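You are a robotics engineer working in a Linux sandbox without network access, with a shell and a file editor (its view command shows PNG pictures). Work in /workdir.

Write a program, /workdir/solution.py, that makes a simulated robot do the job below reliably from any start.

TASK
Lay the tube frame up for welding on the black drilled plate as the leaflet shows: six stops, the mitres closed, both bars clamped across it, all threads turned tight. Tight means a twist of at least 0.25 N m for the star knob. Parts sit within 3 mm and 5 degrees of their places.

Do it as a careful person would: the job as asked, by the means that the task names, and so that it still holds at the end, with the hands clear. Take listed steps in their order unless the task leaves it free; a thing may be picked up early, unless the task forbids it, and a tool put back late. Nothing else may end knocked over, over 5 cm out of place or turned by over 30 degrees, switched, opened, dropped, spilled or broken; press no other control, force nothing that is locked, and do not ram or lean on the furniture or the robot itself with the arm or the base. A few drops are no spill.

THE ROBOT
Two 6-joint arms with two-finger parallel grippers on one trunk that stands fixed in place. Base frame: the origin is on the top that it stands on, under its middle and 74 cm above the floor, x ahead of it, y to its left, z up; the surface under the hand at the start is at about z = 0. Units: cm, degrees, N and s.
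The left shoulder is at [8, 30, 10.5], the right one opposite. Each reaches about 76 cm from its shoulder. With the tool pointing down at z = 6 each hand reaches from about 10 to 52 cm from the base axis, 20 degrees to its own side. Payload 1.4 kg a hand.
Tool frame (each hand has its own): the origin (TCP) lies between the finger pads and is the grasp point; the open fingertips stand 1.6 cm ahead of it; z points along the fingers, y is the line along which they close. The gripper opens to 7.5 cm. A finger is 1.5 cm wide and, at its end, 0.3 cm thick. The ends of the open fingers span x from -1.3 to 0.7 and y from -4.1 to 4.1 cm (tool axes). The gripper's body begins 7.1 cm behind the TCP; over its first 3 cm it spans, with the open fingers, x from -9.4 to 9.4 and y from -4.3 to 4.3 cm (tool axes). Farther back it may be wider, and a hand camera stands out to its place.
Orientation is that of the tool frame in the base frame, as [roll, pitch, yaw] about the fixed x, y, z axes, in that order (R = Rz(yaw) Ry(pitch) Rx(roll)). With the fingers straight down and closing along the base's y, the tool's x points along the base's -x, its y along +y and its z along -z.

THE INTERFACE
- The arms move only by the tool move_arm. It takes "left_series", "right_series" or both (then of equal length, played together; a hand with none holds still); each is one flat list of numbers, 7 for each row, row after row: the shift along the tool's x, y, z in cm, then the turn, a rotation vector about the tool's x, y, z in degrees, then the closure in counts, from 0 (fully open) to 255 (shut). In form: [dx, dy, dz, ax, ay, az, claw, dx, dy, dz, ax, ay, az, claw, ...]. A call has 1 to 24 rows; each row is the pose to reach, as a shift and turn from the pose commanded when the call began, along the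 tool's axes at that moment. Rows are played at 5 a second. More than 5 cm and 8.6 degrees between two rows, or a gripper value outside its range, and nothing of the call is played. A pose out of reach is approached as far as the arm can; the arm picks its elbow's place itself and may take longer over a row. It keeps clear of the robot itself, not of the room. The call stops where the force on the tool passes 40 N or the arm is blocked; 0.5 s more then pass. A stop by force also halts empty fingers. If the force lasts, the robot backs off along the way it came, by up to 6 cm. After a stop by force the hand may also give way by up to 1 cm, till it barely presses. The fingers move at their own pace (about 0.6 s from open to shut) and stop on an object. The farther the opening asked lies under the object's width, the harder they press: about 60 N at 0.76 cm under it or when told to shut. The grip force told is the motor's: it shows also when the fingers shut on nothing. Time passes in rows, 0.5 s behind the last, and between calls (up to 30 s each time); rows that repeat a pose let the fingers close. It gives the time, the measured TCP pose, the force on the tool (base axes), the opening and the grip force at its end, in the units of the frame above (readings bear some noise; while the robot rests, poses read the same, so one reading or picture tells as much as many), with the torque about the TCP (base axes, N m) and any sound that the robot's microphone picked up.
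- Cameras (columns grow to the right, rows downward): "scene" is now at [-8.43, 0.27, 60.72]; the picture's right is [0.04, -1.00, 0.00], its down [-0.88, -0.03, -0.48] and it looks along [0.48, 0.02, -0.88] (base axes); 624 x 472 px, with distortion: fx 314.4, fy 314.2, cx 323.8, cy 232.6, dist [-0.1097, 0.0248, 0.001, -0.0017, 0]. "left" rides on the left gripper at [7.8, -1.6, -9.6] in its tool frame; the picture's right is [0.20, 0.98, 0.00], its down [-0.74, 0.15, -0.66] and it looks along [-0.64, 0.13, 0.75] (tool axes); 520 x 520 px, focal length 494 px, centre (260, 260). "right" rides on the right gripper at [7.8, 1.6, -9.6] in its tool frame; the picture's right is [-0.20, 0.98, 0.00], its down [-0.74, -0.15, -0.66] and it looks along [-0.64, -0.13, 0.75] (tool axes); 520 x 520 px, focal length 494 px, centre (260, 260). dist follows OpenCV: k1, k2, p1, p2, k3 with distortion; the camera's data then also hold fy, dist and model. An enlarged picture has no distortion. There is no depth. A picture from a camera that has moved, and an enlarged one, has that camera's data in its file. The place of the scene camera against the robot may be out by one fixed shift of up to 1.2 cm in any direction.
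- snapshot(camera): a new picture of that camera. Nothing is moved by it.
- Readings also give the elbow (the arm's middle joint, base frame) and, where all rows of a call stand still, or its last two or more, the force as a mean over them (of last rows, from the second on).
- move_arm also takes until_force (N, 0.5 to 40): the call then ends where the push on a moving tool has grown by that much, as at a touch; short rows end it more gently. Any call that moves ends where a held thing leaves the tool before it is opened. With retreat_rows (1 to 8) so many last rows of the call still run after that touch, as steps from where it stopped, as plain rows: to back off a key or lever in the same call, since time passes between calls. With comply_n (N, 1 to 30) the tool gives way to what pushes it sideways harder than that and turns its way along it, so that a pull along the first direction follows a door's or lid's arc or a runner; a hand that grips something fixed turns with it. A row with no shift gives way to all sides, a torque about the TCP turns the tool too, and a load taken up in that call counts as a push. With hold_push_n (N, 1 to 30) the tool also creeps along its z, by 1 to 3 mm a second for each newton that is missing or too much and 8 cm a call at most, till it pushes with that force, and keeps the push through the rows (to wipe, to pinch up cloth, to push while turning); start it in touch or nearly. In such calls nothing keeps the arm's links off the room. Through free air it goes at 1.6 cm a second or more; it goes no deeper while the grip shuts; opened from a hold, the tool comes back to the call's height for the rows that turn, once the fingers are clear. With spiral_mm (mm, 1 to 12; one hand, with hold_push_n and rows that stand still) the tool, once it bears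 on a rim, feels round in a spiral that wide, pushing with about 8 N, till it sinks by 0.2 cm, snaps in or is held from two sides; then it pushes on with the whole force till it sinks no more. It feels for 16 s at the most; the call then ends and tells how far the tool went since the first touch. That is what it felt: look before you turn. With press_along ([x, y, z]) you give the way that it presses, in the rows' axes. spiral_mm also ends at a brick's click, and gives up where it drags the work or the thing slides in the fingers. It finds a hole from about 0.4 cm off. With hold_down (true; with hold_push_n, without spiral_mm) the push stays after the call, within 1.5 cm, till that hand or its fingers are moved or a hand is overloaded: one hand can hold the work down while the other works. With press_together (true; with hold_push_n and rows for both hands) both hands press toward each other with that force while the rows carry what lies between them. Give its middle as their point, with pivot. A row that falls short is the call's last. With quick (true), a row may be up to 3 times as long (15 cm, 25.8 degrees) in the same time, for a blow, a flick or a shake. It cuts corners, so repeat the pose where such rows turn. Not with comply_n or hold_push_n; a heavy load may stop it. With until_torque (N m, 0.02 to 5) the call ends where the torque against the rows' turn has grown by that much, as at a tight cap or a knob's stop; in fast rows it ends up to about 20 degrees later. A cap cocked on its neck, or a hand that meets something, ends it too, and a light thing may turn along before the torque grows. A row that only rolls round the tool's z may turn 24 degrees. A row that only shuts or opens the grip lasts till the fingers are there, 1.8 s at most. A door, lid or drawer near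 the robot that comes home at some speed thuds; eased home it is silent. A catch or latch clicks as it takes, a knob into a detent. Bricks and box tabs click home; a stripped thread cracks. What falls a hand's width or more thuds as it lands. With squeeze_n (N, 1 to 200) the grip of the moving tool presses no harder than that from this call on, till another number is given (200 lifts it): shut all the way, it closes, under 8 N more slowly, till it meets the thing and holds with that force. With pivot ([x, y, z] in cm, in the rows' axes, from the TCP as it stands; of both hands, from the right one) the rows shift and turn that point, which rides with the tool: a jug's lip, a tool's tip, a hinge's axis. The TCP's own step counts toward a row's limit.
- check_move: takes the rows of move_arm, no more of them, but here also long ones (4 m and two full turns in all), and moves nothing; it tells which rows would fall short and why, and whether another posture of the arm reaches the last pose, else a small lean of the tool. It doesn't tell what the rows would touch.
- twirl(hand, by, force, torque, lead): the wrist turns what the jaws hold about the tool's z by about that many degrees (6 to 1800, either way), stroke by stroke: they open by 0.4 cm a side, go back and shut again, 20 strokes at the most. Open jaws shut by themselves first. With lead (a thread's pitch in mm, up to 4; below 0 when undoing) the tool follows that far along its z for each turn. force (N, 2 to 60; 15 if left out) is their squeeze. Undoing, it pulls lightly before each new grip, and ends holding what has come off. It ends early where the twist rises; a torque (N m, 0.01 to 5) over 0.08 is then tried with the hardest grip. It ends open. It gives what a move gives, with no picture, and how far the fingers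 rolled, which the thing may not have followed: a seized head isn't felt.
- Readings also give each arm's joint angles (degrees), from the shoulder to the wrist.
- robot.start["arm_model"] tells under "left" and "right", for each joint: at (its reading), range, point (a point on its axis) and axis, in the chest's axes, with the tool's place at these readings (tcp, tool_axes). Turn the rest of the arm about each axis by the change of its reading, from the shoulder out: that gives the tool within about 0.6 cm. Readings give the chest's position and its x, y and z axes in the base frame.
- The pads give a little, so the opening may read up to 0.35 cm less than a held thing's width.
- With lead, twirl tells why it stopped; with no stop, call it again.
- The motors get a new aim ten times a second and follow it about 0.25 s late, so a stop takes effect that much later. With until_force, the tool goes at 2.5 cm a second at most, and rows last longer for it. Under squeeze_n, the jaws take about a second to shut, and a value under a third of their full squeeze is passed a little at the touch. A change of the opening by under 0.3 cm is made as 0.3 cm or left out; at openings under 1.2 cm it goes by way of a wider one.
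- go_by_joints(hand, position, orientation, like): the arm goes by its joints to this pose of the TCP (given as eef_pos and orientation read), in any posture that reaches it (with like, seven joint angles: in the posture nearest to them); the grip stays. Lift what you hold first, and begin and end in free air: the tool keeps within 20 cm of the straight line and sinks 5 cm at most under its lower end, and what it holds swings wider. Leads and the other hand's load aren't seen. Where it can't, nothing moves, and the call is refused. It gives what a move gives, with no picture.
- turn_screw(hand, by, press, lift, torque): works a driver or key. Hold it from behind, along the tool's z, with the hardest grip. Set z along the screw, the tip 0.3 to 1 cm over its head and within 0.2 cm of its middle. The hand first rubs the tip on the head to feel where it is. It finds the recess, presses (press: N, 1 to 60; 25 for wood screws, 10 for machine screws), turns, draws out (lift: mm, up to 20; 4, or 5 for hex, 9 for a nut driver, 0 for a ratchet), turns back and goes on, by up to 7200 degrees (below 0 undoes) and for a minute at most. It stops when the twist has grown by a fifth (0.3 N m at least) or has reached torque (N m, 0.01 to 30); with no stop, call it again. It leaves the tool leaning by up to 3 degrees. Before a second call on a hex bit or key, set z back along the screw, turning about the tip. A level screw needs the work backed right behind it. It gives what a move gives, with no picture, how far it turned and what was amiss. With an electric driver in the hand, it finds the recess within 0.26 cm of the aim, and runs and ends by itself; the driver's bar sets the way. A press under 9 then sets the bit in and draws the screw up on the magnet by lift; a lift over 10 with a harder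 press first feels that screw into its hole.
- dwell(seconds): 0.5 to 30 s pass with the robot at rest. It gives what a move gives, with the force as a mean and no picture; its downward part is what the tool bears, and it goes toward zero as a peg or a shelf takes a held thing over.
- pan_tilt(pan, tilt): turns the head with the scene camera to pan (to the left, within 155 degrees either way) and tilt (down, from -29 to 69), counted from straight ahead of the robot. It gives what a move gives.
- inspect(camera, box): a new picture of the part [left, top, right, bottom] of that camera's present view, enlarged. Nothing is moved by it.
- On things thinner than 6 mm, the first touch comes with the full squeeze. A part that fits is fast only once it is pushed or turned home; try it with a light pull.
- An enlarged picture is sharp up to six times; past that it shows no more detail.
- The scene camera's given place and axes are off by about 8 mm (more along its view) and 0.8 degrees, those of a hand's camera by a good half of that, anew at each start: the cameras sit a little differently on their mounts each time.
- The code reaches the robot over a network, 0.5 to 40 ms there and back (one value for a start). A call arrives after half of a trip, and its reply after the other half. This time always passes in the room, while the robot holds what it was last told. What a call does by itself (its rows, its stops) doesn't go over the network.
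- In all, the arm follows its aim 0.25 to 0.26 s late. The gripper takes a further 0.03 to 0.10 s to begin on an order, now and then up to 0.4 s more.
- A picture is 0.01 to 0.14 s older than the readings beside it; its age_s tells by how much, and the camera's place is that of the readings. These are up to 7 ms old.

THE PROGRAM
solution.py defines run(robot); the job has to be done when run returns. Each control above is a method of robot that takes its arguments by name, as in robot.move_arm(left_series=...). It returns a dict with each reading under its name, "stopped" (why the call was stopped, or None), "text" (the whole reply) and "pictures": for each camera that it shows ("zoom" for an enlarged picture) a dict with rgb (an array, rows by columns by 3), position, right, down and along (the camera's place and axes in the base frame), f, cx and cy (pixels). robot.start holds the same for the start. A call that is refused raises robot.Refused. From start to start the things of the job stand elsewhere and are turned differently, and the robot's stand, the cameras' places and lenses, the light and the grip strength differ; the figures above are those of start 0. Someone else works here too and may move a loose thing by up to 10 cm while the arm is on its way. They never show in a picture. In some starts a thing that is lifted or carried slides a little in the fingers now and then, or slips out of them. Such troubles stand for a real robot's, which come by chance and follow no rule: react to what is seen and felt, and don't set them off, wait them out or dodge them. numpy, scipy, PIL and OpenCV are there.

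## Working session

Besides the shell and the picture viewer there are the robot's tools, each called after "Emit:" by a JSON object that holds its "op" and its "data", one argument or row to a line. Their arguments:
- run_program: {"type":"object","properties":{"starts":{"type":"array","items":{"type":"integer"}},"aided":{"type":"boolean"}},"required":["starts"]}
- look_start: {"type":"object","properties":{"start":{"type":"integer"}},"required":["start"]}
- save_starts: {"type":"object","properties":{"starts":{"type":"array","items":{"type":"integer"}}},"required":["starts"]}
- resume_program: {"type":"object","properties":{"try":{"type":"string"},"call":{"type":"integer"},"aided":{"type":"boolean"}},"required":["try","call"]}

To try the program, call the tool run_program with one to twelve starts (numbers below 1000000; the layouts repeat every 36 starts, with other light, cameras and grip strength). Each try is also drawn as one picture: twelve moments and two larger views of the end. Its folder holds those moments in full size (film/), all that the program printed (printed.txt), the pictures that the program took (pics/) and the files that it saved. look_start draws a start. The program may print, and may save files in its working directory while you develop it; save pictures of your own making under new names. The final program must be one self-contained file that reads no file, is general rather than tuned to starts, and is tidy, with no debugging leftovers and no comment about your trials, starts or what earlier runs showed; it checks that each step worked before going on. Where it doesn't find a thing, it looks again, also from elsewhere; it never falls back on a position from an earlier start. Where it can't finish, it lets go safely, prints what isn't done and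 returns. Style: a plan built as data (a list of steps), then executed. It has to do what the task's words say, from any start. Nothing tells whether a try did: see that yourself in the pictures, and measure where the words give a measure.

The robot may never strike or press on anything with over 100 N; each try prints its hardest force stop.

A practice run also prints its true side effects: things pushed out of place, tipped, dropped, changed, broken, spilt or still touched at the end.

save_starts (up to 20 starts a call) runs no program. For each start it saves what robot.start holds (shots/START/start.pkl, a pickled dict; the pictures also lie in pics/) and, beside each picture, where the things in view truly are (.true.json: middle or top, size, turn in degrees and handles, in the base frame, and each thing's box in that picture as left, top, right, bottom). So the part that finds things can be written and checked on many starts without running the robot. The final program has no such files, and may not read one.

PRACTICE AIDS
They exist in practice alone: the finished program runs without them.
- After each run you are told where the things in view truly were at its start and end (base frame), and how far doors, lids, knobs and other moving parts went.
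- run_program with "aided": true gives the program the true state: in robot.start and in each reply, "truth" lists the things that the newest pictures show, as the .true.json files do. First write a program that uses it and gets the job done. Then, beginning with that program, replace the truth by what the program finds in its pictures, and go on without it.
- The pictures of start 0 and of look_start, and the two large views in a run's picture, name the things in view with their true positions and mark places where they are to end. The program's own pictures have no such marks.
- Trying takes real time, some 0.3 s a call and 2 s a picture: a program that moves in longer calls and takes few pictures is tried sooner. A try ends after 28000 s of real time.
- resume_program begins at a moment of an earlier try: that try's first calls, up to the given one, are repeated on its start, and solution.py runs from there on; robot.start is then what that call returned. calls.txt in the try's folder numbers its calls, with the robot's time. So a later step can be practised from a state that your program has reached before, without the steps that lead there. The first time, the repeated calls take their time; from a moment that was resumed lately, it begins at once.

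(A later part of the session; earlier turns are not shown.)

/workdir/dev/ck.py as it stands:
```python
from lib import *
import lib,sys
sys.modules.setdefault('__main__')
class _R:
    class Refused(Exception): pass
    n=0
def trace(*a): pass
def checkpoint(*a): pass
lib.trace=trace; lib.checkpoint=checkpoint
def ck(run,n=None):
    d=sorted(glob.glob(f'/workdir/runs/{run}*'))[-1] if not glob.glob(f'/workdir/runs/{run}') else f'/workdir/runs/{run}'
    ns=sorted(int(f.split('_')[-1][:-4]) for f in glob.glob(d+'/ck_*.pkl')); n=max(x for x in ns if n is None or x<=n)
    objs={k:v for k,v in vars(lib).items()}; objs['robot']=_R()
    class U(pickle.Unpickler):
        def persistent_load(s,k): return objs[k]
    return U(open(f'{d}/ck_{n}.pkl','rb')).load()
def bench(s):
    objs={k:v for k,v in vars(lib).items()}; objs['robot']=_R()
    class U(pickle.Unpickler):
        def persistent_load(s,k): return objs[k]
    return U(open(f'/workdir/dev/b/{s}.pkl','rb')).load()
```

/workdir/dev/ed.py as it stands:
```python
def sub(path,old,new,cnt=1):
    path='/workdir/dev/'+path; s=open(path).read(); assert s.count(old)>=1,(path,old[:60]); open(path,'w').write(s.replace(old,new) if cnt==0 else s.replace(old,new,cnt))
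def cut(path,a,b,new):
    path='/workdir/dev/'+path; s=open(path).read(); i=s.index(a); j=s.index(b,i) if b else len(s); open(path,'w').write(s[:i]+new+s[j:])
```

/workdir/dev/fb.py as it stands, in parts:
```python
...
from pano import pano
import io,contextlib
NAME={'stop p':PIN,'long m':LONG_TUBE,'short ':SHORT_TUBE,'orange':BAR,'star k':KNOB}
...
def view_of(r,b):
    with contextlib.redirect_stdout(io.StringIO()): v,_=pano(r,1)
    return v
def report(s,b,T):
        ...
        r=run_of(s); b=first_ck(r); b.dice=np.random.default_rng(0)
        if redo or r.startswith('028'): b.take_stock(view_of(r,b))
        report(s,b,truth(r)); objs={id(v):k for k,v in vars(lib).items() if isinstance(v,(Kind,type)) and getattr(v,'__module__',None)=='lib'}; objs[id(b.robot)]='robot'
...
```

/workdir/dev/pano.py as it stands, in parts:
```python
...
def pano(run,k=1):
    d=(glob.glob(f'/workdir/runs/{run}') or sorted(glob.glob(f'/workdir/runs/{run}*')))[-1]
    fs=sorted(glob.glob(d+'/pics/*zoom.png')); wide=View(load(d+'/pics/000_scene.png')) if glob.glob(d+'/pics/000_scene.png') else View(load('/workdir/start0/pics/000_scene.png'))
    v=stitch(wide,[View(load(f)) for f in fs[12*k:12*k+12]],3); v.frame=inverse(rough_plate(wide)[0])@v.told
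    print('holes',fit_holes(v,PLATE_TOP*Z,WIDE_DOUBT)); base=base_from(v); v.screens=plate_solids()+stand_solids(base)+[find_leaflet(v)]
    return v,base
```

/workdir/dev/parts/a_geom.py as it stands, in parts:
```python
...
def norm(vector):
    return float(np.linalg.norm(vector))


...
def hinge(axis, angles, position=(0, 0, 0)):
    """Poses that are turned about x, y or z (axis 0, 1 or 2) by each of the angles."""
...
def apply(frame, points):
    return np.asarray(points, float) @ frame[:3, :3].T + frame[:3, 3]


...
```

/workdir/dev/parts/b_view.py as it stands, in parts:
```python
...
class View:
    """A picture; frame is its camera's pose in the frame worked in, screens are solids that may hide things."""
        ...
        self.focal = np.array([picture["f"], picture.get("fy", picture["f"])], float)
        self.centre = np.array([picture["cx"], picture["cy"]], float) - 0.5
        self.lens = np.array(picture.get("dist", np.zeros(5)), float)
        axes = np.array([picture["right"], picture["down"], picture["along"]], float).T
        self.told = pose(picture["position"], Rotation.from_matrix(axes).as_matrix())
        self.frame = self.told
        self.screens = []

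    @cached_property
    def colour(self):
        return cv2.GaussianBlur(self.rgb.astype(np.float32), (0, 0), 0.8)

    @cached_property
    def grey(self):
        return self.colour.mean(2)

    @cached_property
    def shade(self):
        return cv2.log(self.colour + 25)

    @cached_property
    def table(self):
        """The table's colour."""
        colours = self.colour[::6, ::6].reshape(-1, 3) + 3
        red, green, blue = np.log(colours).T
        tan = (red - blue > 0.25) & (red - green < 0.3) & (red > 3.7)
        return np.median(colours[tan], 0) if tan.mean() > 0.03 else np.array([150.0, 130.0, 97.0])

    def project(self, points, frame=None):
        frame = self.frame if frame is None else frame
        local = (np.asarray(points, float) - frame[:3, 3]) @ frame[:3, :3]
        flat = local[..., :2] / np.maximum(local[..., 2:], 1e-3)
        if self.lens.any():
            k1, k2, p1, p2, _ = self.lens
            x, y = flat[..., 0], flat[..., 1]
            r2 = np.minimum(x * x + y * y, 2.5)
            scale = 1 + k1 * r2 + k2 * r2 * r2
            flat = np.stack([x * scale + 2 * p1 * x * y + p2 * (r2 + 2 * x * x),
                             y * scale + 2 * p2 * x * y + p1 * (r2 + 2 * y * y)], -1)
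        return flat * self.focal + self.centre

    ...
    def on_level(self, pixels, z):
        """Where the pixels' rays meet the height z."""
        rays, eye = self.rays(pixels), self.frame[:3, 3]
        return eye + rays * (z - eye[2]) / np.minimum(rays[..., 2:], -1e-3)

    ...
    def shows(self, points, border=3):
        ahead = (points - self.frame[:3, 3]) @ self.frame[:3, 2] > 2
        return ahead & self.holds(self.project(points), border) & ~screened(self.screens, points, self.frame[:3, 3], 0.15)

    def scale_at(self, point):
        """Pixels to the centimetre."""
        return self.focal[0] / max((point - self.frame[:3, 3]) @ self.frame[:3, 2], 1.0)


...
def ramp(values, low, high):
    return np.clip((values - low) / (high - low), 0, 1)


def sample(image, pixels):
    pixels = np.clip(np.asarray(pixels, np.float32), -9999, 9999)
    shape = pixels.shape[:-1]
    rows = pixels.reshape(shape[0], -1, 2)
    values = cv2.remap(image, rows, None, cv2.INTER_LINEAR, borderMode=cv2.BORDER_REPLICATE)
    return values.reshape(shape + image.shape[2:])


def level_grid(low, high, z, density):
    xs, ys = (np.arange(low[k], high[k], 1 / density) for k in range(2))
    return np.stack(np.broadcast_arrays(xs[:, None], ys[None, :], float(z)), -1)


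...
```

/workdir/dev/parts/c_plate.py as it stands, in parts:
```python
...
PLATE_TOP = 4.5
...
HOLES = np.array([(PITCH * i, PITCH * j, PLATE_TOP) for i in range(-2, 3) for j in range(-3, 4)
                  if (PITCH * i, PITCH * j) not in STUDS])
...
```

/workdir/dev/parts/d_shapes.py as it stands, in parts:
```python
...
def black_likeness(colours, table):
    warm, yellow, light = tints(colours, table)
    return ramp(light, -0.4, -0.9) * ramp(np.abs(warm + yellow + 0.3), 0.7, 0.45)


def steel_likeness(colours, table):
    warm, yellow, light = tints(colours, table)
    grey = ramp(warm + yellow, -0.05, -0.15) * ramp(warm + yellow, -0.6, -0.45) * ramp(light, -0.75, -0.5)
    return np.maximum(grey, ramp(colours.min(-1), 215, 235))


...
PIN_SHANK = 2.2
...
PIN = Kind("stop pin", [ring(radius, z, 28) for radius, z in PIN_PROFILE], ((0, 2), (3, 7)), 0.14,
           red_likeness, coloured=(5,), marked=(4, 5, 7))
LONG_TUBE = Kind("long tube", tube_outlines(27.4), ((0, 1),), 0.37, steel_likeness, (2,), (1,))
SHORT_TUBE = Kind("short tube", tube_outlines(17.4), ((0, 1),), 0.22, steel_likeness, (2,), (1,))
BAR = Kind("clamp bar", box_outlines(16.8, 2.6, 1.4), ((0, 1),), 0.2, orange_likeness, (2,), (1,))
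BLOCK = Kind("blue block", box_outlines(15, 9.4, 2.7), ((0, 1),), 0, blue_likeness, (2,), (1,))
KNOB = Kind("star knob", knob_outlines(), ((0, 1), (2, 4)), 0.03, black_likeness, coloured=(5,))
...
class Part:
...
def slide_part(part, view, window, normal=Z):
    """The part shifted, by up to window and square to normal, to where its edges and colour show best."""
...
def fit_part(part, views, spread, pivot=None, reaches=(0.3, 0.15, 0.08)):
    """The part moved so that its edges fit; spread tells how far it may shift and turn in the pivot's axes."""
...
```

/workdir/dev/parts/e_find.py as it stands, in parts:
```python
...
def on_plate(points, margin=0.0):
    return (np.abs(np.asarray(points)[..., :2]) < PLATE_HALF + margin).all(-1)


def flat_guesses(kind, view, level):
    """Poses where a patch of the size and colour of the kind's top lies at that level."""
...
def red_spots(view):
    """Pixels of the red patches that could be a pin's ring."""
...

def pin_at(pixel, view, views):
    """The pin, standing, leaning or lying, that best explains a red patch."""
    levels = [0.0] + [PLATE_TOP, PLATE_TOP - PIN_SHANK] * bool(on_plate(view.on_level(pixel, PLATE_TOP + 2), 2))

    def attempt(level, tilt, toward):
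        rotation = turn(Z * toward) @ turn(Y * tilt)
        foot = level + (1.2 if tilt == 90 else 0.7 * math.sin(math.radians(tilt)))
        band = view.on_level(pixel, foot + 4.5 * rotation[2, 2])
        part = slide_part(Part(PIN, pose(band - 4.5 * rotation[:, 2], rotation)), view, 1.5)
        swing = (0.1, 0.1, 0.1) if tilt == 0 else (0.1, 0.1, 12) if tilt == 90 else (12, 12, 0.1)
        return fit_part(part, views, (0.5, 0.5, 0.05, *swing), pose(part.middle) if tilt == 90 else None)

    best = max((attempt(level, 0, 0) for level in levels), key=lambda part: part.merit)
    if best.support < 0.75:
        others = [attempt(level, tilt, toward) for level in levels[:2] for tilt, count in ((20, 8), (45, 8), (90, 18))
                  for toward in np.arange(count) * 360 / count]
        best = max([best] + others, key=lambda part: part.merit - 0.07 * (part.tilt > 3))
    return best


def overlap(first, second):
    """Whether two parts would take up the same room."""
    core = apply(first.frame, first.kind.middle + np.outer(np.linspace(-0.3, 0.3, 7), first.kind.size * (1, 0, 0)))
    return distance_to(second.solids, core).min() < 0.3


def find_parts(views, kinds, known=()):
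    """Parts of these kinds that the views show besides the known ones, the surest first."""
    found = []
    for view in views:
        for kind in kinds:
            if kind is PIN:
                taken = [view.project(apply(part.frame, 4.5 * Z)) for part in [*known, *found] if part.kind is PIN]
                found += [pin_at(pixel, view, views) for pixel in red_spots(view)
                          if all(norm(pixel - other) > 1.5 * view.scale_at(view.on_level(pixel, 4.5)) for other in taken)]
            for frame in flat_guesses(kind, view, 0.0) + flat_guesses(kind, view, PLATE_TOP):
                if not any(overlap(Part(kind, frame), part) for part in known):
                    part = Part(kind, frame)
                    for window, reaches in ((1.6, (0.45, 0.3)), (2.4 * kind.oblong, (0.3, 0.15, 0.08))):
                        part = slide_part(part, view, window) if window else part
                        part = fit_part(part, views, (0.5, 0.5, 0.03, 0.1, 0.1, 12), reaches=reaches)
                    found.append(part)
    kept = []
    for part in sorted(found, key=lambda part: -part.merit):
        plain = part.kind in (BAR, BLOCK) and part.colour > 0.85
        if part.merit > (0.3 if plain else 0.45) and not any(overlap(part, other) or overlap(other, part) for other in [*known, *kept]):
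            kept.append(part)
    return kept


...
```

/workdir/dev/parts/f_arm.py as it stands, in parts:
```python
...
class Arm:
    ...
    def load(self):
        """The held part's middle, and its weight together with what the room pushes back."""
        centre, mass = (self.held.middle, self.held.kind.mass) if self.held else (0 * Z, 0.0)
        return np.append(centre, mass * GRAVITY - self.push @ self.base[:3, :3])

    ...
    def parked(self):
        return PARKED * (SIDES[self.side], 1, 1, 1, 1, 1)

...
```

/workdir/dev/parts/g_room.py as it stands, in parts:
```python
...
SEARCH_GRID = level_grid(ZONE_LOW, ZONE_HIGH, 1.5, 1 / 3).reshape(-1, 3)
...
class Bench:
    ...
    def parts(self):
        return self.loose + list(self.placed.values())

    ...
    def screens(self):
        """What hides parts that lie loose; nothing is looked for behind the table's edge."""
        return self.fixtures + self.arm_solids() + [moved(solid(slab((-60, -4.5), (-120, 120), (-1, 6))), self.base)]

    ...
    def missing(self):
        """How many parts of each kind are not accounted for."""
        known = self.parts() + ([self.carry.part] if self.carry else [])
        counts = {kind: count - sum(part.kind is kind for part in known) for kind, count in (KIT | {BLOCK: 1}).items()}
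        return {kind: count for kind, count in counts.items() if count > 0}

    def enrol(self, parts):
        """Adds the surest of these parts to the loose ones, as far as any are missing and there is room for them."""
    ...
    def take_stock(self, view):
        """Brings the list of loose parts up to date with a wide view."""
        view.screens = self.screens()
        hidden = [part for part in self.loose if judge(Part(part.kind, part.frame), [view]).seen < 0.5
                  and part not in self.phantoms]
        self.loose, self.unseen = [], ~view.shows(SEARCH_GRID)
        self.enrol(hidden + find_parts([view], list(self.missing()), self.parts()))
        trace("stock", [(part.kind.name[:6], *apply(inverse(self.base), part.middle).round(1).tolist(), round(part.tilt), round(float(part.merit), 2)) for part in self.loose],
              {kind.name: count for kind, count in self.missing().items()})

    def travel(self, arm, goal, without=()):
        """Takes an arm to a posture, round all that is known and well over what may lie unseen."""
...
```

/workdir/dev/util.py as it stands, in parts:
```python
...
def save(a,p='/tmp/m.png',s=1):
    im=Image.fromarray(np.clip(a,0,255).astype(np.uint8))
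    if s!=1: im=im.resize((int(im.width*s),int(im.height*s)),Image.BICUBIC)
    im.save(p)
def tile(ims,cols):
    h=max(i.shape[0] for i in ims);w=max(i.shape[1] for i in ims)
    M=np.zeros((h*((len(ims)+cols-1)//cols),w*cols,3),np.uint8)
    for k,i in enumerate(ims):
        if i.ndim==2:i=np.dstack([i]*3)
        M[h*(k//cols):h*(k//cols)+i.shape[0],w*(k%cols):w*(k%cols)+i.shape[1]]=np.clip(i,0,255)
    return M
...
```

```bash
cd /workdir/dev; cat lib.py util.py crop.py plansim.py why.py ed.py pano.py; ls b | head -80 | tr '\n' ' '
```

```text
import glob
for _f in sorted(glob.glob('/workdir/dev/parts/*.py')):
    exec(compile(open(_f).read(),_f,'exec'))
from util import *
import numpy as np, json, cv2, pickle, glob
from PIL import Image
np.set_printoptions(precision=3,suppress=True,linewidth=170)
def load(p):
    p=p[:-4] if p.endswith('.png') else p
    d=json.load(open(p+'.json')); d={k:(np.array(v) if isinstance(v,list) else v) for k,v in d.items()}
    d['rgb']=np.array(Image.open(p+'.png').convert('RGB')); return d
def save(a,p='/tmp/m.png',s=1):
    im=Image.fromarray(np.clip(a,0,255).astype(np.uint8))
    if s!=1: im=im.resize((int(im.width*s),int(im.height*s)),Image.BICUBIC)
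    im.save(p)
def tile(ims,cols):
    h=max(i.shape[0] for i in ims);w=max(i.shape[1] for i in ims)
    M=np.zeros((h*((len(ims)+cols-1)//cols),w*cols,3),np.uint8)
    for k,i in enumerate(ims):
        if i.ndim==2:i=np.dstack([i]*3)
        M[h*(k//cols):h*(k//cols)+i.shape[0],w*(k%cols):w*(k%cols)+i.shape[1]]=np.clip(i,0,255)
    return M
def gridview(v,frame,half,z,den=60,gamma=0.7):
    import lib
    g=lib.level_grid((-half[0],-half[1]),half,z,den); im=lib.sample(v.rgb.astype(np.float32),v.project(lib.apply(frame,g)))
    im=(255*(im/255)**gamma).astype(np.uint8).copy()
    for x in np.arange(-int(half[0]),half[0],0.5):
        for y in np.arange(-int(half[1]),half[1],0.5):
            cv2.circle(im,(int((y+half[1])*den),int((x+half[0])*den)),2 if (x%1==0 and y%1==0) else 1,(0,255,0) if x==0 or y==0 else (0,0,255),-1)
    return im
def overlay(part,v,size=260,half=None,draw=True,g=0.8):
    import lib
    s=v.scale_at(part.middle); h=half or max(part.kind.size)*0.62+0.3; z=size/(2*h*s); c=v.project(part.middle)
    M=np.array([[z,0,size/2-z*c[0]],[0,z,size/2-z*c[1]]]); im=cv2.warpAffine(v.rgb,M,(size,size),flags=cv2.INTER_CUBIC); im=(255*(im/255)**g).astype(np.uint8)
    if draw:
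        _,px,n,_=lib.visible_edges(part,v)
        for p in px*z+M[:,2]: cv2.circle(im,(int(p[0]*16),int(p[1]*16)),10,(0,255,0),-1,cv2.LINE_AA,4)
        cv2.putText(im,f'{part.support:.2f} {part.colour:.2f} {part.seen:.2f}',(3,14),0,0.45,(255,255,0),1)
    return im
def plot(series,w=520,h=260,title='',lines=True):
    im=np.full((h,w,3),255,np.uint8); xs=np.concatenate([np.asarray(s[0],float) for s in series]); ys=np.concatenate([np.asarray(s[1],float) for s in series])
    x0,x1,y0,y1=xs.min(),xs.max()+1e-9,ys.min(),ys.max()+1e-9
    f=lambda x,y:(int(10+(x-x0)/(x1-x0)*(w-20)),int(h-10-(y-y0)/(y1-y0)*(h-30)))
    cv2.line(im,f(x0,0),f(x1,0),(200,200,200)); cv2.line(im,f(0,y0),f(0,y1),(200,200,200))
    for (x,y),c in zip(series,[(200,0,0),(0,0,220),(0,150,0),(0,0,0)]):
        P=[f(a,b) for a,b in zip(x,y)]
        for p in P: cv2.circle(im,p,2,c,-1)
        if lines:
            for p,q in zip(P,P[1:]): cv2.line(im,p,q,c,1,cv2.LINE_AA)
    cv2.putText(im,f'{title} x {x0:.2f}..{x1:.2f} y {y0:.2f}..{y1:.2f}',(5,14),0,0.45,(0,0,0),1); return im
import sys; sys.path.insert(0,'/workdir/dev')
from fb import *
ims=[]
for a in sys.argv[1:]:
    s,x,y,h=map(float,a.split(',')); s=int(s); b=bench(s); v=view_of(run_of(s),b); c=v.project(apply(b.base,(x,y,2))); im=v.rgb.copy(); z=400/(2*h*v.scale_at(apply(b.base,(x,y,2))))
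    M=np.array([[z,0,200-z*c[0]],[0,z,200-z*c[1]]]); im=cv2.warpAffine(v.rgb,M,(400,400),flags=cv2.INTER_CUBIC); im=(255*(im/255)**0.8).astype(np.uint8)
    for p in b.loose:
        for q in visible_edges(p,v)[1]*z+M[:,2]: cv2.circle(im,(int(q[0]),int(q[1])),1,(0,255,0),-1)
    cv2.putText(im,a,(3,14),0,0.5,(255,255,0),1); ims.append(im)
save(tile(ims,min(4,len(ims))))
import sys,time; sys.path.insert(0,'/workdir/dev')
import lib; lib.trace=lambda *a:None
from plantest import *
def prep(s):
    b=bench_for(s); b.failures=[]; b.carry=None; b.phantoms=[]; b.tight=set(); return b
if __name__=='__main__':
  for s in map(int,sys.argv[1:]):
    b=prep(s); t0=time.time(); out=f'start {s}:'
    for k in KIT:
        out+=f' | {k.name[:5]}'
        for _ in range(3*KIT[k]):
            if not any(p.kind is k for p in b.loose): break
            try: c=plan_carry(b,k)
            except Setback as e:
                out+=f' STUCK{[(*apply(inverse(b.base),p.middle)[:2].round().tolist(),round(p.tilt)) for p in b.loose if p.kind is k]}'; break
            out+=f" {c.arm.side[0]}{'' if c.number is not None else '*'}{c.cost:.0f}"
            c.part.frame=c.slot
            if c.number is not None: b.loose.remove(c.part); b.placed[k,c.number]=c.part
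        for n,S in enumerate(SLOTS[k]): b.placed.setdefault((k,n),Part(k,S))
        b.loose=[p for p in b.loose if p.kind is not k]
    print(out,round(time.time()-t0),flush=True)
import sys; sys.path.insert(0,'/workdir/dev')
from plansim import *
def why(b,p):
    h=HANDLING[p.kind]; tools=p.frame@h.spins@h.grips[:,None]; b.loose=[q for q in b.loose if q is p or q.kind is not p.kind]
    for a in b.arms.values():
        jr=joint_room(a.joints_at(tools)); st=np.isfinite(strain(a,tools,1.5)); print(a.side,'ik',(jr>2).sum(),'strain',st.sum(),end=' ')
        ok=jr>0
        if ok.any():
            near=b.solids([p]); room=np.max([finger_room(h.width+2*g,near,tools[ok]) for g in PICK_GAPS],0); cl=a.clearances(a.joints_at(tools[ok]),b.fixtures[-3:]+b.parked_solids(a)); far=cl.min(1)
            print('room',(room>0).sum(),'far',(far>1).sum(),'all',((room>0)&(far>1)&st[ok]).sum())
            sc=np.minimum(np.minimum(room*3,far-1),(jr[ok]-2)/5)
            for i in np.argsort(-sc)[:4]: print('   ',a.joints_at(tools[ok][i]).round(),'room %.2f far %.1f(%d)'%(room[i],far[i],cl[i].argmin()),st[ok][i],(inverse(b.base)@tools[ok][i])[:3,2].round(2),tools[ok][i][2,1].round(2))
        else: print()
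if __name__=='__main__':
  for s,xy in ((3,(15,-33)),(11,(21,-41)),(16,(14,-33)),(17,(43,-38))):
    b=prep(s); p=min(b.loose,key=lambda p:norm(apply(inverse(b.base),p.middle)[:2]-xy)); print('start',s,p.middle,apply(inverse(b.base),p.middle),p.frame[:3,2]); why(b,p)
def sub(path,old,new,cnt=1):
    path='/workdir/dev/'+path; s=open(path).read(); assert s.count(old)>=1,(path,old[:60]); open(path,'w').write(s.replace(old,new) if cnt==0 else s.replace(old,new,cnt))
def cut(path,a,b,new):
    path='/workdir/dev/'+path; s=open(path).read(); i=s.index(a); j=s.index(b,i) if b else len(s); open(path,'w').write(s[:i]+new+s[j:])
from util import *
from lib import *
def pano(run,k=1):
    d=(glob.glob(f'/workdir/runs/{run}') or sorted(glob.glob(f'/workdir/runs/{run}*')))[-1]
    fs=sorted(glob.glob(d+'/pics/*zoom.png')); wide=View(load(d+'/pics/000_scene.png')) if glob.glob(d+'/pics/000_scene.png') else View(load('/workdir/start0/pics/000_scene.png'))
    v=stitch(wide,[View(load(f)) for f in fs[12*k:12*k+12]],3); v.frame=inverse(rough_plate(wide)[0])@v.told
    print('holes',fit_holes(v,PLATE_TOP*Z,WIDE_DOUBT)); base=base_from(v); v.screens=plate_solids()+stand_solids(base)+[find_leaflet(v)]
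    return v,base
0.pkl 1.pkl 10.pkl 11.pkl 12.pkl 13.pkl 14.pkl 15.pkl 16.pkl 17.pkl 18.pkl 19.pkl 2.pkl 20.pkl 21.pkl 22.pkl 23.pkl 24.pkl 25.pkl 26.pkl 27.pkl 28.pkl 29.pkl 3.pkl 30.pkl 31.pkl 32.pkl 33.pkl 34.pkl 35.pkl 4.pkl 5.pkl 6.pkl 7.pkl 8.pkl 9.pkl v0.pkl v1.pkl v10.pkl v11.pkl v12.pkl v13.pkl v14.pkl v15.pkl v16.pkl v17.pkl v18.pkl v19.pkl v2.pkl v20.pkl v21.pkl v22.pkl v23.pkl v24.pkl v25.pkl v26.pkl v27.pkl v28.pkl v29.pkl v3.pkl v30.pkl v31.pkl v32.pkl v33.pkl v34.pkl v35.pkl v4.pkl v5.pkl v6.pkl v7.pkl v8.pkl v9.pkl 
```

```bash
cd /workdir/dev; cat > vw.py <<'E'
from fb import *
def vw(s):
    v=View.__new__(View); v.__dict__.update(pickle.load(open(f'/workdir/dev/b/v{s}.pkl','rb')))
    for k in ('table','colour','grey','shade'): v.__dict__.pop(k,None)
    return v
E
python3 - <<'E'
from vw import *
ims=[]
for s in (13,25,31,17,20,3):
    v=vw(s); im=cv2.resize(v.rgb,None,fx=0.3,fy=0.3,interpolation=cv2.INTER_AREA); cv2.rectangle(im,(0,0),(60,40),tuple(int(x) for x in v.table),-1); cv2.putText(im,str(s),(3,14),0,0.5,(255,255,0),1); ims.append(im)
save(tile(ims,2))
E
```

```text
(no output)
```

View /tmp/m.png

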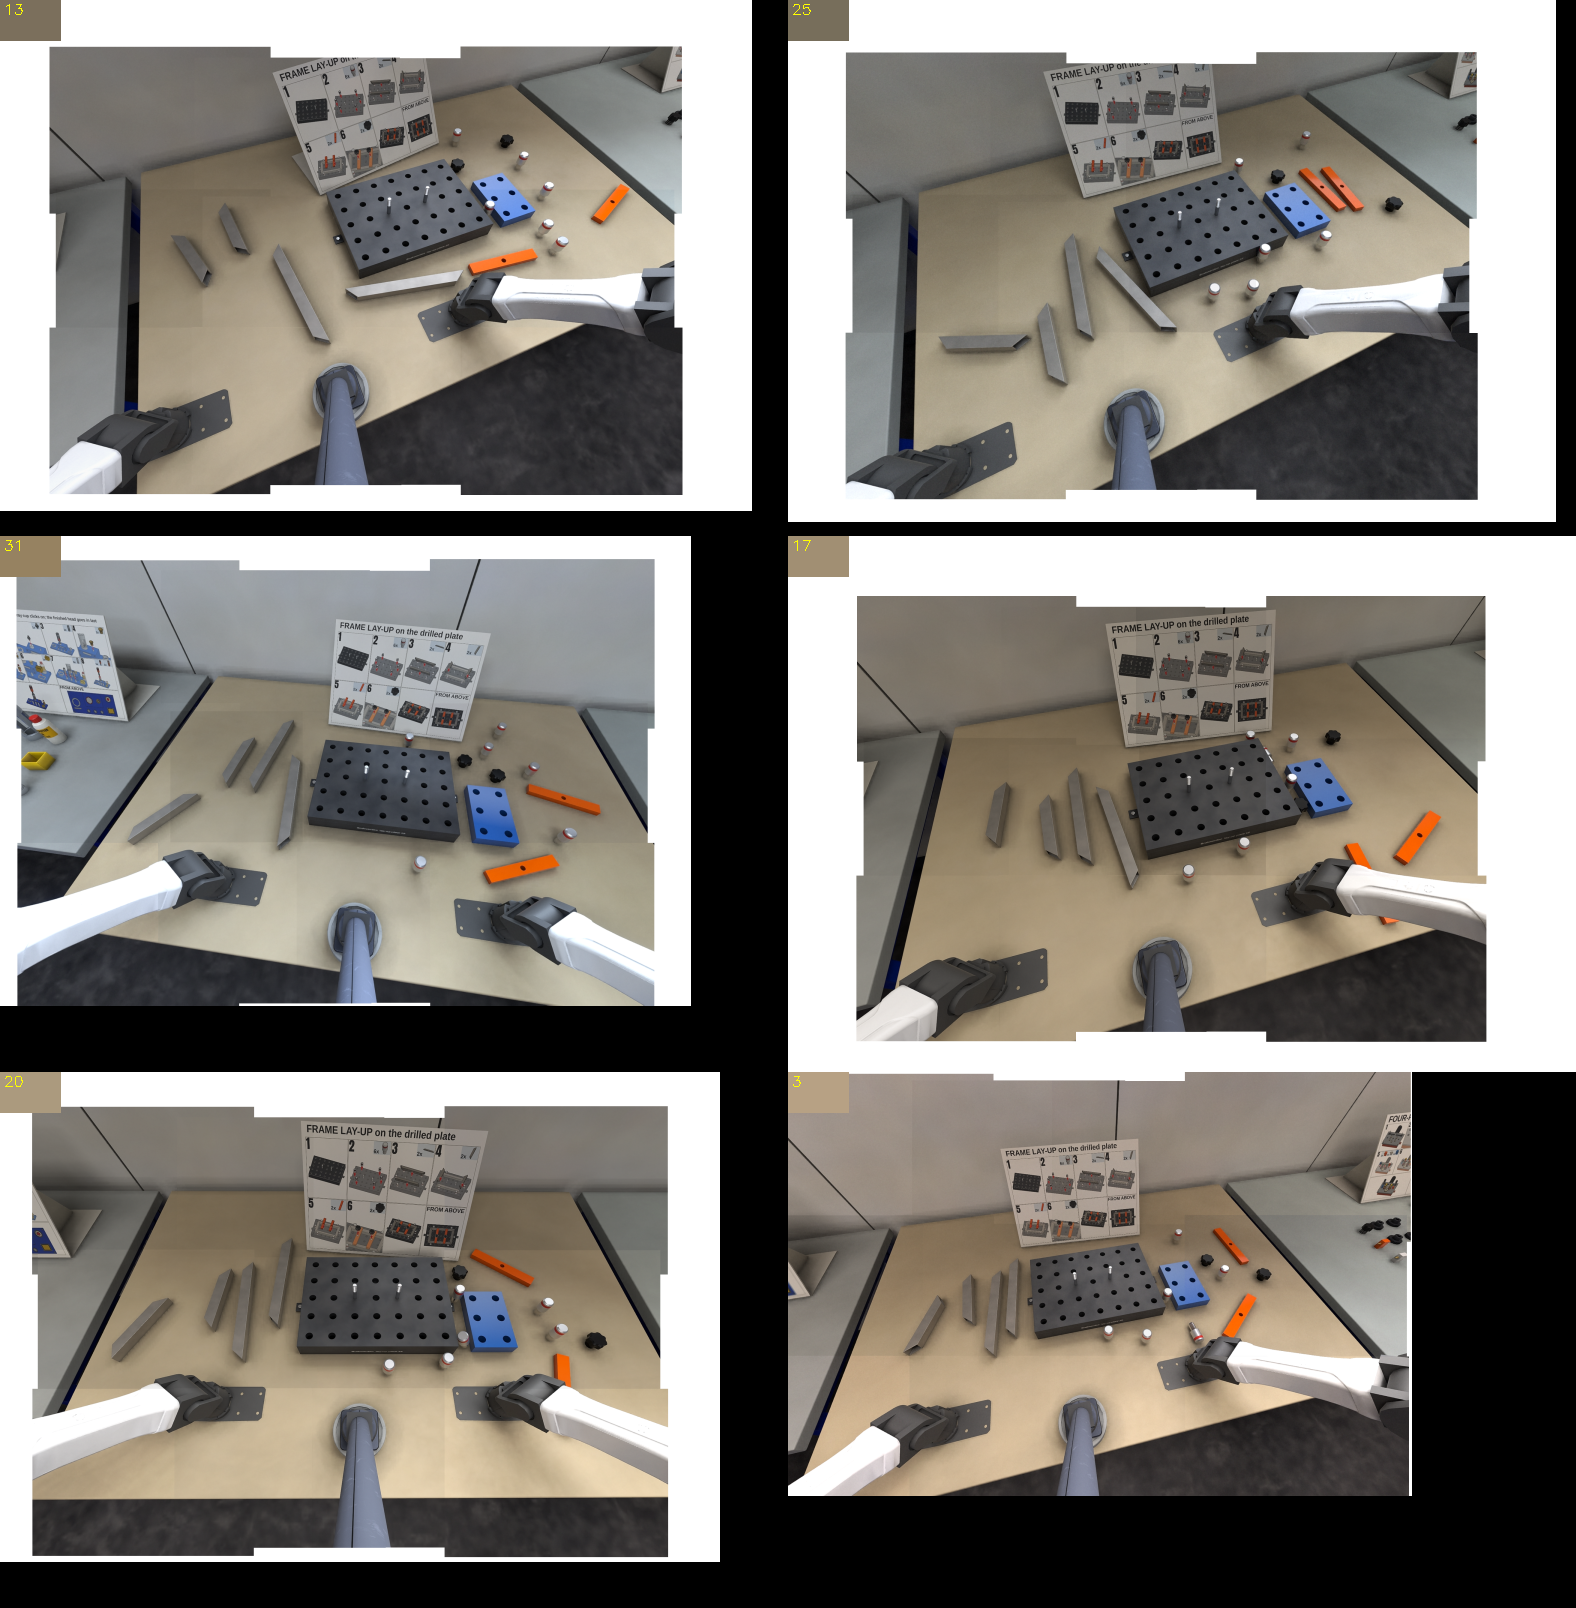

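```bash
cd /workdir/dev; cp -r parts parts_bak3; python3 - <<'E'
from ed import *
cut('parts/b_view.py','    @cached_property\n    def table','    def project','''    @cached_property
    def table(self):
        """The colour of the table round the plate."""
        pixels = level_grid((0, 0), (self.width, self.height), 0, 1 / 6)[..., :2].reshape(-1, 2)
        points, colours = self.on_level(pixels, 0), sample(self.colour, pixels[None])[0] + 3
        red, green, blue = np.log(colours).T
        near = (np.abs(points[:, :2] - (-8, 0)) < (28, 52)).all(1) & ~on_plate(self.on_level(pixels, PLATE_TOP), 2)
        tan = near & (red - blue > 0.15) & (red - green < 0.3) & (red > 3.7)
        return np.median(colours[tan], 0) if tan.mean() > 0.02 else np.array([150.0, 130.0, 97.0])

''')
sub('parts/d_shapes.py','''    return ramp(light, -0.4, -0.9) * ramp(np.abs(warm + yellow + 0.3), 0.7, 0.45)''','''    return ramp(light, -0.35, -0.8) * ramp(np.abs(warm + yellow + 0.3), 0.6, 0.35)''')
sub('parts/d_shapes.py','''    grey = ramp(warm + yellow, -0.05, -0.15) * ramp(warm + yellow, -0.6, -0.45) * ramp(light, -0.75, -0.5)''','''    grey = ramp(warm + yellow, -0.04, -0.13) * ramp(warm + yellow, -0.7, -0.55) * ramp(light, -0.85, -0.6)''')
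sub('parts/e_find.py','''    best = max((attempt(level, 0, 0) for level in levels), key=lambda part: part.merit)
''','''    best = max(filter(stands, (attempt(level, 0, 0) for level in levels)), key=lambda part: part.merit)
''')
sub('parts/e_find.py','''def pin_at(pixel''','''def stands(pin):
    """Whether a pin at the height of the holes is in one."""
    return abs(pin.frame[2, 3] - PLATE_TOP + PIN_SHANK) > 1 or np.linalg.norm((HOLES - pin.frame[:3, 3])[:, :2], axis=1).min() < 0.35


def pin_at(pixel''')
cut('parts/e_find.py','def find_parts','    kept = []','''def part_at(kind, frame, view, views):
    """The part of this kind, lying flat, that fits best near a guessed frame."""
    def attempt(spin):
        part = Part(kind, frame @ hinge(2, spin))
        for window, reaches in ((1.6, (0.45, 0.3)), (2.4 * kind.oblong, (0.3, 0.15, 0.08))):
            part = slide_part(part, view, window) if window else part
            part = fit_part(part, views, (0.5, 0.5, 0.03, 0.1, 0.1, 12), reaches=reaches)
        return part

    best = attempt(0)
    if kind.oblong and best.support < 0.8 and best.colour > 0.5:
        best = max([best] + [attempt(spin) for spin in (-8, -4, 4, 8)], key=lambda part: part.merit)
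    return best


def find_parts(views, kinds, known=()):
    """Parts of these kinds that the views show besides the known ones, the surest first."""
    found = []
    for view in views:
        for kind in kinds:
            if kind is PIN:
                taken = [view.project(apply(part.frame, 4.5 * Z)) for part in [*known, *found] if part.kind is PIN]
                found += [pin_at(pixel, view, views) for pixel in red_spots(view)
                          if all(norm(pixel - other) > 1.5 * view.scale_at(view.on_level(pixel, 4.5)) for other in taken)]
            found += [part_at(kind, frame, view, views) for level in (0.0, PLATE_TOP) for frame in flat_guesses(kind, view, level)
                      if not any(overlap(Part(kind, frame), part) for part in known)]
''')
cut('parts/g_room.py','        self.loose, self.unseen = [], ~view','        trace("stock"','''        self.loose, self.unseen = [], ~view.shows(SEARCH_GRID)
        for kinds in ((BLOCK, BAR), (LONG_TUBE, SHORT_TUBE, PIN, KNOB)):
            view.screens = self.screens() + [planes for part in self.parts() for planes in part.solids]
            found = find_parts([view], [kind for kind in kinds if kind in self.missing()], self.parts())
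            self.enrol(found + [part for part in hidden if part.kind in kinds])
''')
sub('fb.py',"""    with contextlib.redirect_stdout(io.StringIO()): v,_=pano(r,1)
    return v""","""    v=View.__new__(View); v.__dict__.update(pickle.load(open(f'/workdir/dev/b/v{r.split("start")[1]}.pkl','rb')))
    for k in ('table','colour','grey','shade'): v.__dict__.pop(k,None)
    return v""")
sub('fb.py',"if redo or r.startswith('028'): b.take_stock(view_of(r,b))","b.loose=[]; b.placed={}; b.phantoms=[]; b.failures=[]; b.carry=None; b.tight=set()\n        for a in b.arms.values(): a.q=a.parked.copy()\n        t0=time.time(); v=view_of(r,b); b.take_stock(v); print(f'{time.time()-t0:.0f}s',end=' ')")
sub('fb.py',"import io,contextlib","import io,contextlib,time")
E
export OMP_NUM_THREADS=1 OPENBLAS_NUM_THREADS=1; (python3 fb.py redo $(seq 0 17) > /tmp/fb1.txt 2>&1 &  python3 fb.py redo $(seq 18 35) > /tmp/fb2.txt 2>&1; wait); cat /tmp/fb1.txt /tmp/fb2.txt
```

```text
Traceback (most recent call last):
  File "/workdir/dev/fb.py", line 40, in <module>
    t0=time.time(); v=view_of(r,b); b.take_stock(v); print(f'{time.time()-t0:.0f}s',end=' ')
                                    ~~~~~~~~~~~~^^^
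  File "/workdir/dev/parts/g_room.py", line 110, in take_stock
    found = find_parts([view], [kind for kind in kinds if kind in self.missing()], self.parts())
  File "/workdir/dev/parts/e_find.py", line 113, in find_parts
    found += [part_at(kind, frame, view, views) for level in (0.0, PLATE_TOP) for frame in flat_guesses(kind, view, level)
                                                                                           ~~~~~~~~~~~~^^^^^^^^^^^^^^^^^^^
  File "/workdir/dev/parts/e_find.py", line 27, in flat_guesses
    colour = (steel_likeness if kind is PIN else kind.likeness)(sample(view.colour, view.project(grid)), view.table) * shown
                                                                                                         ^^^^^^^^^^
  File "/workdir/dev/parts/b_view.py", line 35, in table
    points, colours = self.on_level(pixels, 0), sample(self.colour, pixels[None])[0] + 3
                                                ~~~~~~^^^^^^^^^^^^^^^^^^^^^^^^^^^
  File "/workdir/dev/parts/b_view.py", line 104, in sample
    values = cv2.remap(image, rows, None, cv2.INTER_LINEAR, borderMode=cv2.BORDER_REPLICATE)
cv2.error: OpenCV(4.12.0) /io/opencv/modules/imgproc/src/imgwarp.cpp:1713: error: (-215:Assertion failed) dst.cols < SHRT_MAX && dst.rows < SHRT_MAX && src.cols < SHRT_MAX && src.rows < SHRT_MAX in function 'remap'

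Traceback (most recent call last):
  File "/workdir/dev/fb.py", line 40, in <module>
    t0=time.time(); v=view_of(r,b); b.take_stock(v); print(f'{time.time()-t0:.0f}s',end=' ')
                                    ~~~~~~~~~~~~^^^
  File "/workdir/dev/parts/g_room.py", line 110, in take_stock
    found = find_parts([view], [kind for kind in kinds if kind in self.missing()], self.parts())
  File "/workdir/dev/parts/e_find.py", line 113, in find_parts
    found += [part_at(kind, frame, view, views) for level in (0.0, PLATE_TOP) for frame in flat_guesses(kind, view, level)
                                                                                           ~~~~~~~~~~~~^^^^^^^^^^^^^^^^^^^
  File "/workdir/dev/parts/e_find.py", line 27, in flat_guesses
    colour = (steel_likeness if kind is PIN else kind.likeness)(sample(view.colour, view.project(grid)), view.table) * shown
                                                                                                         ^^^^^^^^^^
  File "/workdir/dev/parts/b_view.py", line 35, in table
    points, colours = self.on_level(pixels, 0), sample(self.colour, pixels[None])[0] + 3
                                                ~~~~~~^^^^^^^^^^^^^^^^^^^^^^^^^^^
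  File "/workdir/dev/parts/b_view.py", line 104, in sample
    values = cv2.remap(image, rows, None, cv2.INTER_LINEAR, borderMode=cv2.BORDER_REPLICATE)
cv2.error: OpenCV(4.12.0) /io/opencv/modules/imgproc/src/imgwarp.cpp:1713: error: (-215:Assertion failed) dst.cols < SHRT_MAX && dst.rows < SHRT_MAX && src.cols < SHRT_MAX && src.rows < SHRT_MAX in function 'remap'
```

```bash
cd /workdir/dev; python3 - <<'E'
from ed import *
sub('parts/b_view.py','''        pixels = level_grid((0, 0), (self.width, self.height), 0, 1 / 6)[..., :2].reshape(-1, 2)
        points, colours = self.on_level(pixels, 0), sample(self.colour, pixels[None])[0] + 3
''','''        pixels = level_grid((0, 0), (self.width, self.height), 0, 100 / self.width)[..., :2].reshape(-1, 2)
        points, colours = self.on_level(pixels, 0), sample(self.colour, pixels) + 3
''')
E
export OMP_NUM_THREADS=1 OPENBLAS_NUM_THREADS=1; (python3 fb.py redo $(seq 0 17) > /tmp/fb1.txt 2>&1 &  python3 fb.py redo $(seq 18 35) > /tmp/fb2.txt 2>&1; wait); cat /tmp/fb1.txt /tmp/fb2.txt
```

```text
Still running in the background as job /tmp/bash_jobs.1000/c52f01a128e2 (pid 18392).
```

```bash
cat /tmp/fb1.txt /tmp/fb2.txt
```

```text
47s 0: n=13  [orange (8.0, -14.3) tilt 0/0 m0.55] EXTRA(star knob,[ 23.8 -43.    1.5],0.90) err 0.52
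48s 1: n=12  MISS('star k', 51.2, -38.7, 1.5, -165.0, 0) EXTRA(star knob,[ 53.1 -38.1   1.5],0.95) EXTRA(short tube,[43.5 58.3  1.3],0.90) EXTRA(stop pin,[ 30.5 -43.9   2.7],0.83) err 1.84
47s 2: n=13  [stop p (7.0, -7.5) tilt 0/0 m0.53] EXTRA(stop pin,[ 29.2 -43.3   2.7],0.82) err 0.47
54s 3: n=14  [stop p (14.6, -32.6) tilt 90/90 m0.84] [orange (16.8, -47.1) tilt 0/0 m0.42] err 1.52
37s 4: n=13  EXTRA(short tube,[39.4 54.9  1.2],0.85) err 0.79
43s 5: n=14  err 0.81
46s 6: n=13  EXTRA(stop pin,[ 33.8 -46.6   2.7],0.85) err 1.05
37s 7: n=14  err 0.42
36s 8: n=14  err 1.49
46s 9: n=14  [stop p (35.4, -29.5) tilt 24/23 m0.85] err 1.05
48s 10: n=13  EXTRA(short tube,[48.  56.7  1.2],0.80) err 0.60
44s 11: n=13  MISS('stop p', 6.9, -45.4, 2.7, 149.0, 0) EXTRA(stop pin,[ 40.5 -83.2   2.7],0.79) err 0.61
50s 18: n=11  [stop p (15.8, -15.2) tilt 90/90 m0.67] EXTRA(star knob,[ 26.3 -44.3   1.5],0.97) EXTRA(stop pin,[ 33.7 -53.8   2.7],0.83) EXTRA(short tube,[30.7 48.7  1.2],0.73) err 1.28
51s 19: n=14  MISS('stop p', 63.6, -33.3, 2.7, 97.0, 0) MISS('short ', 37.0, 27.6, 1.3, 2.0, 0) MISS('short ', 46.3, 41.1, 1.3, -172.0, 0) EXTRA(short tube,[47.7 39.4  1.2],0.96) EXTRA(short tube,[38.3 26.   1.2],0.91) EXTRA(stop pin,[ 64.2 -35.3   2.7],0.80) err 1.97
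48s 20: n=12  [stop p (19.2, -23.5) tilt 22/22 m0.85] MISS('orange', 8.2, -43.3, 0.7, 73.0, 0) EXTRA(stop pin,[ 20.5 -45.4   2.7],0.84) EXTRA(stop pin,[ 27.4 -44.5   2.7],0.82) err 0.67
54s 21: n=13  MISS('star k', 51.4, -41.7, 1.5, 115.0, 0) EXTRA(stop pin,[ 31.3 -68.2   2.7],0.78) err 0.82
47s 22: n=13  MISS('stop p', 5.7, -59.7, 2.7, -60.0, 0) [orange (13.5, -55.0) tilt 0/0 m0.57] EXTRA(star knob,[ 25.7 -81.6   1.5],0.89) EXTRA(stop pin,[ 23.7 -45.6   7.2],0.59) err 0.97
50s 23: n=14  err 1.00
33s 24: n=14  [stop p (14.1, -8.6) tilt 90/90 m0.72] err 1.41
50s 25: n=14  err 0.35
43s 26: n=13  EXTRA(short tube,[27.5 49.7  1.2],0.80) err 1.11
49s 27: n=14  MISS('star k', 48.2, -60.4, 1.5, -33.0, 0) err 0.99
48s 28: n=12  [stop p (35.0, -42.7) tilt 90/90 m0.72] EXTRA(clamp bar,[ 19.  -40.1   0.7],0.77) EXTRA(stop pin,[ 54.6 -44.7   2.7],0.83) err 1.39
49s 29: n=14  err 0.81
```

```bash
cd /workdir/dev; sleep 200; tail -n +13 /tmp/fb1.txt; tail -n +13 /tmp/fb2.txt; python3 crop.py 11,40.5,-83,14 11,6.9,-45.4,10 21,51.4,-41.7,8 21,31.3,-68.2,8 22,25.7,-81.6,14 22,5.7,-59.7,10 22,23.7,-45.6,8 27,48.2,-60.4,8 20,8.2,-43.3,12 0,8,-14.3,12 3,16.8,-47.1,12 2,7,-7.5,6
```

```text
54s 12: n=13  EXTRA(stop pin,[ 16.4 -51.2   2.7],0.85) err 1.10
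55s 13: n=13  EXTRA(stop pin,[ 17.9 -58.8   2.7],0.86) err 1.22
56s 14: n=13  [stop p (22.8, -18.7) tilt 27/22 m0.68] EXTRA(stop pin,[ 28.1 -48.    2.7],0.83) err 1.24
39s 15: n=14  MISS('star k', 52.3, -14.9, 1.5, -30.0, 0) EXTRA(star knob,[  3.2 -26.8   1.5],0.51) err 1.28
52s 16: n=14  err 1.52
53s 30: n=14  [stop p (33.8, -8.6) tilt 24/24 m0.86] [stop p (45.2, -18.4) tilt 90/90 m0.83] err 1.66
60s 31: n=14  [orange (17.3, -35.4) tilt 0/0 m0.40] err 1.17
42s 32: n=14  err 0.52
58s 33: n=14  [stop p (2.1, -16.6) tilt 0/0 m0.51] err 0.61
```

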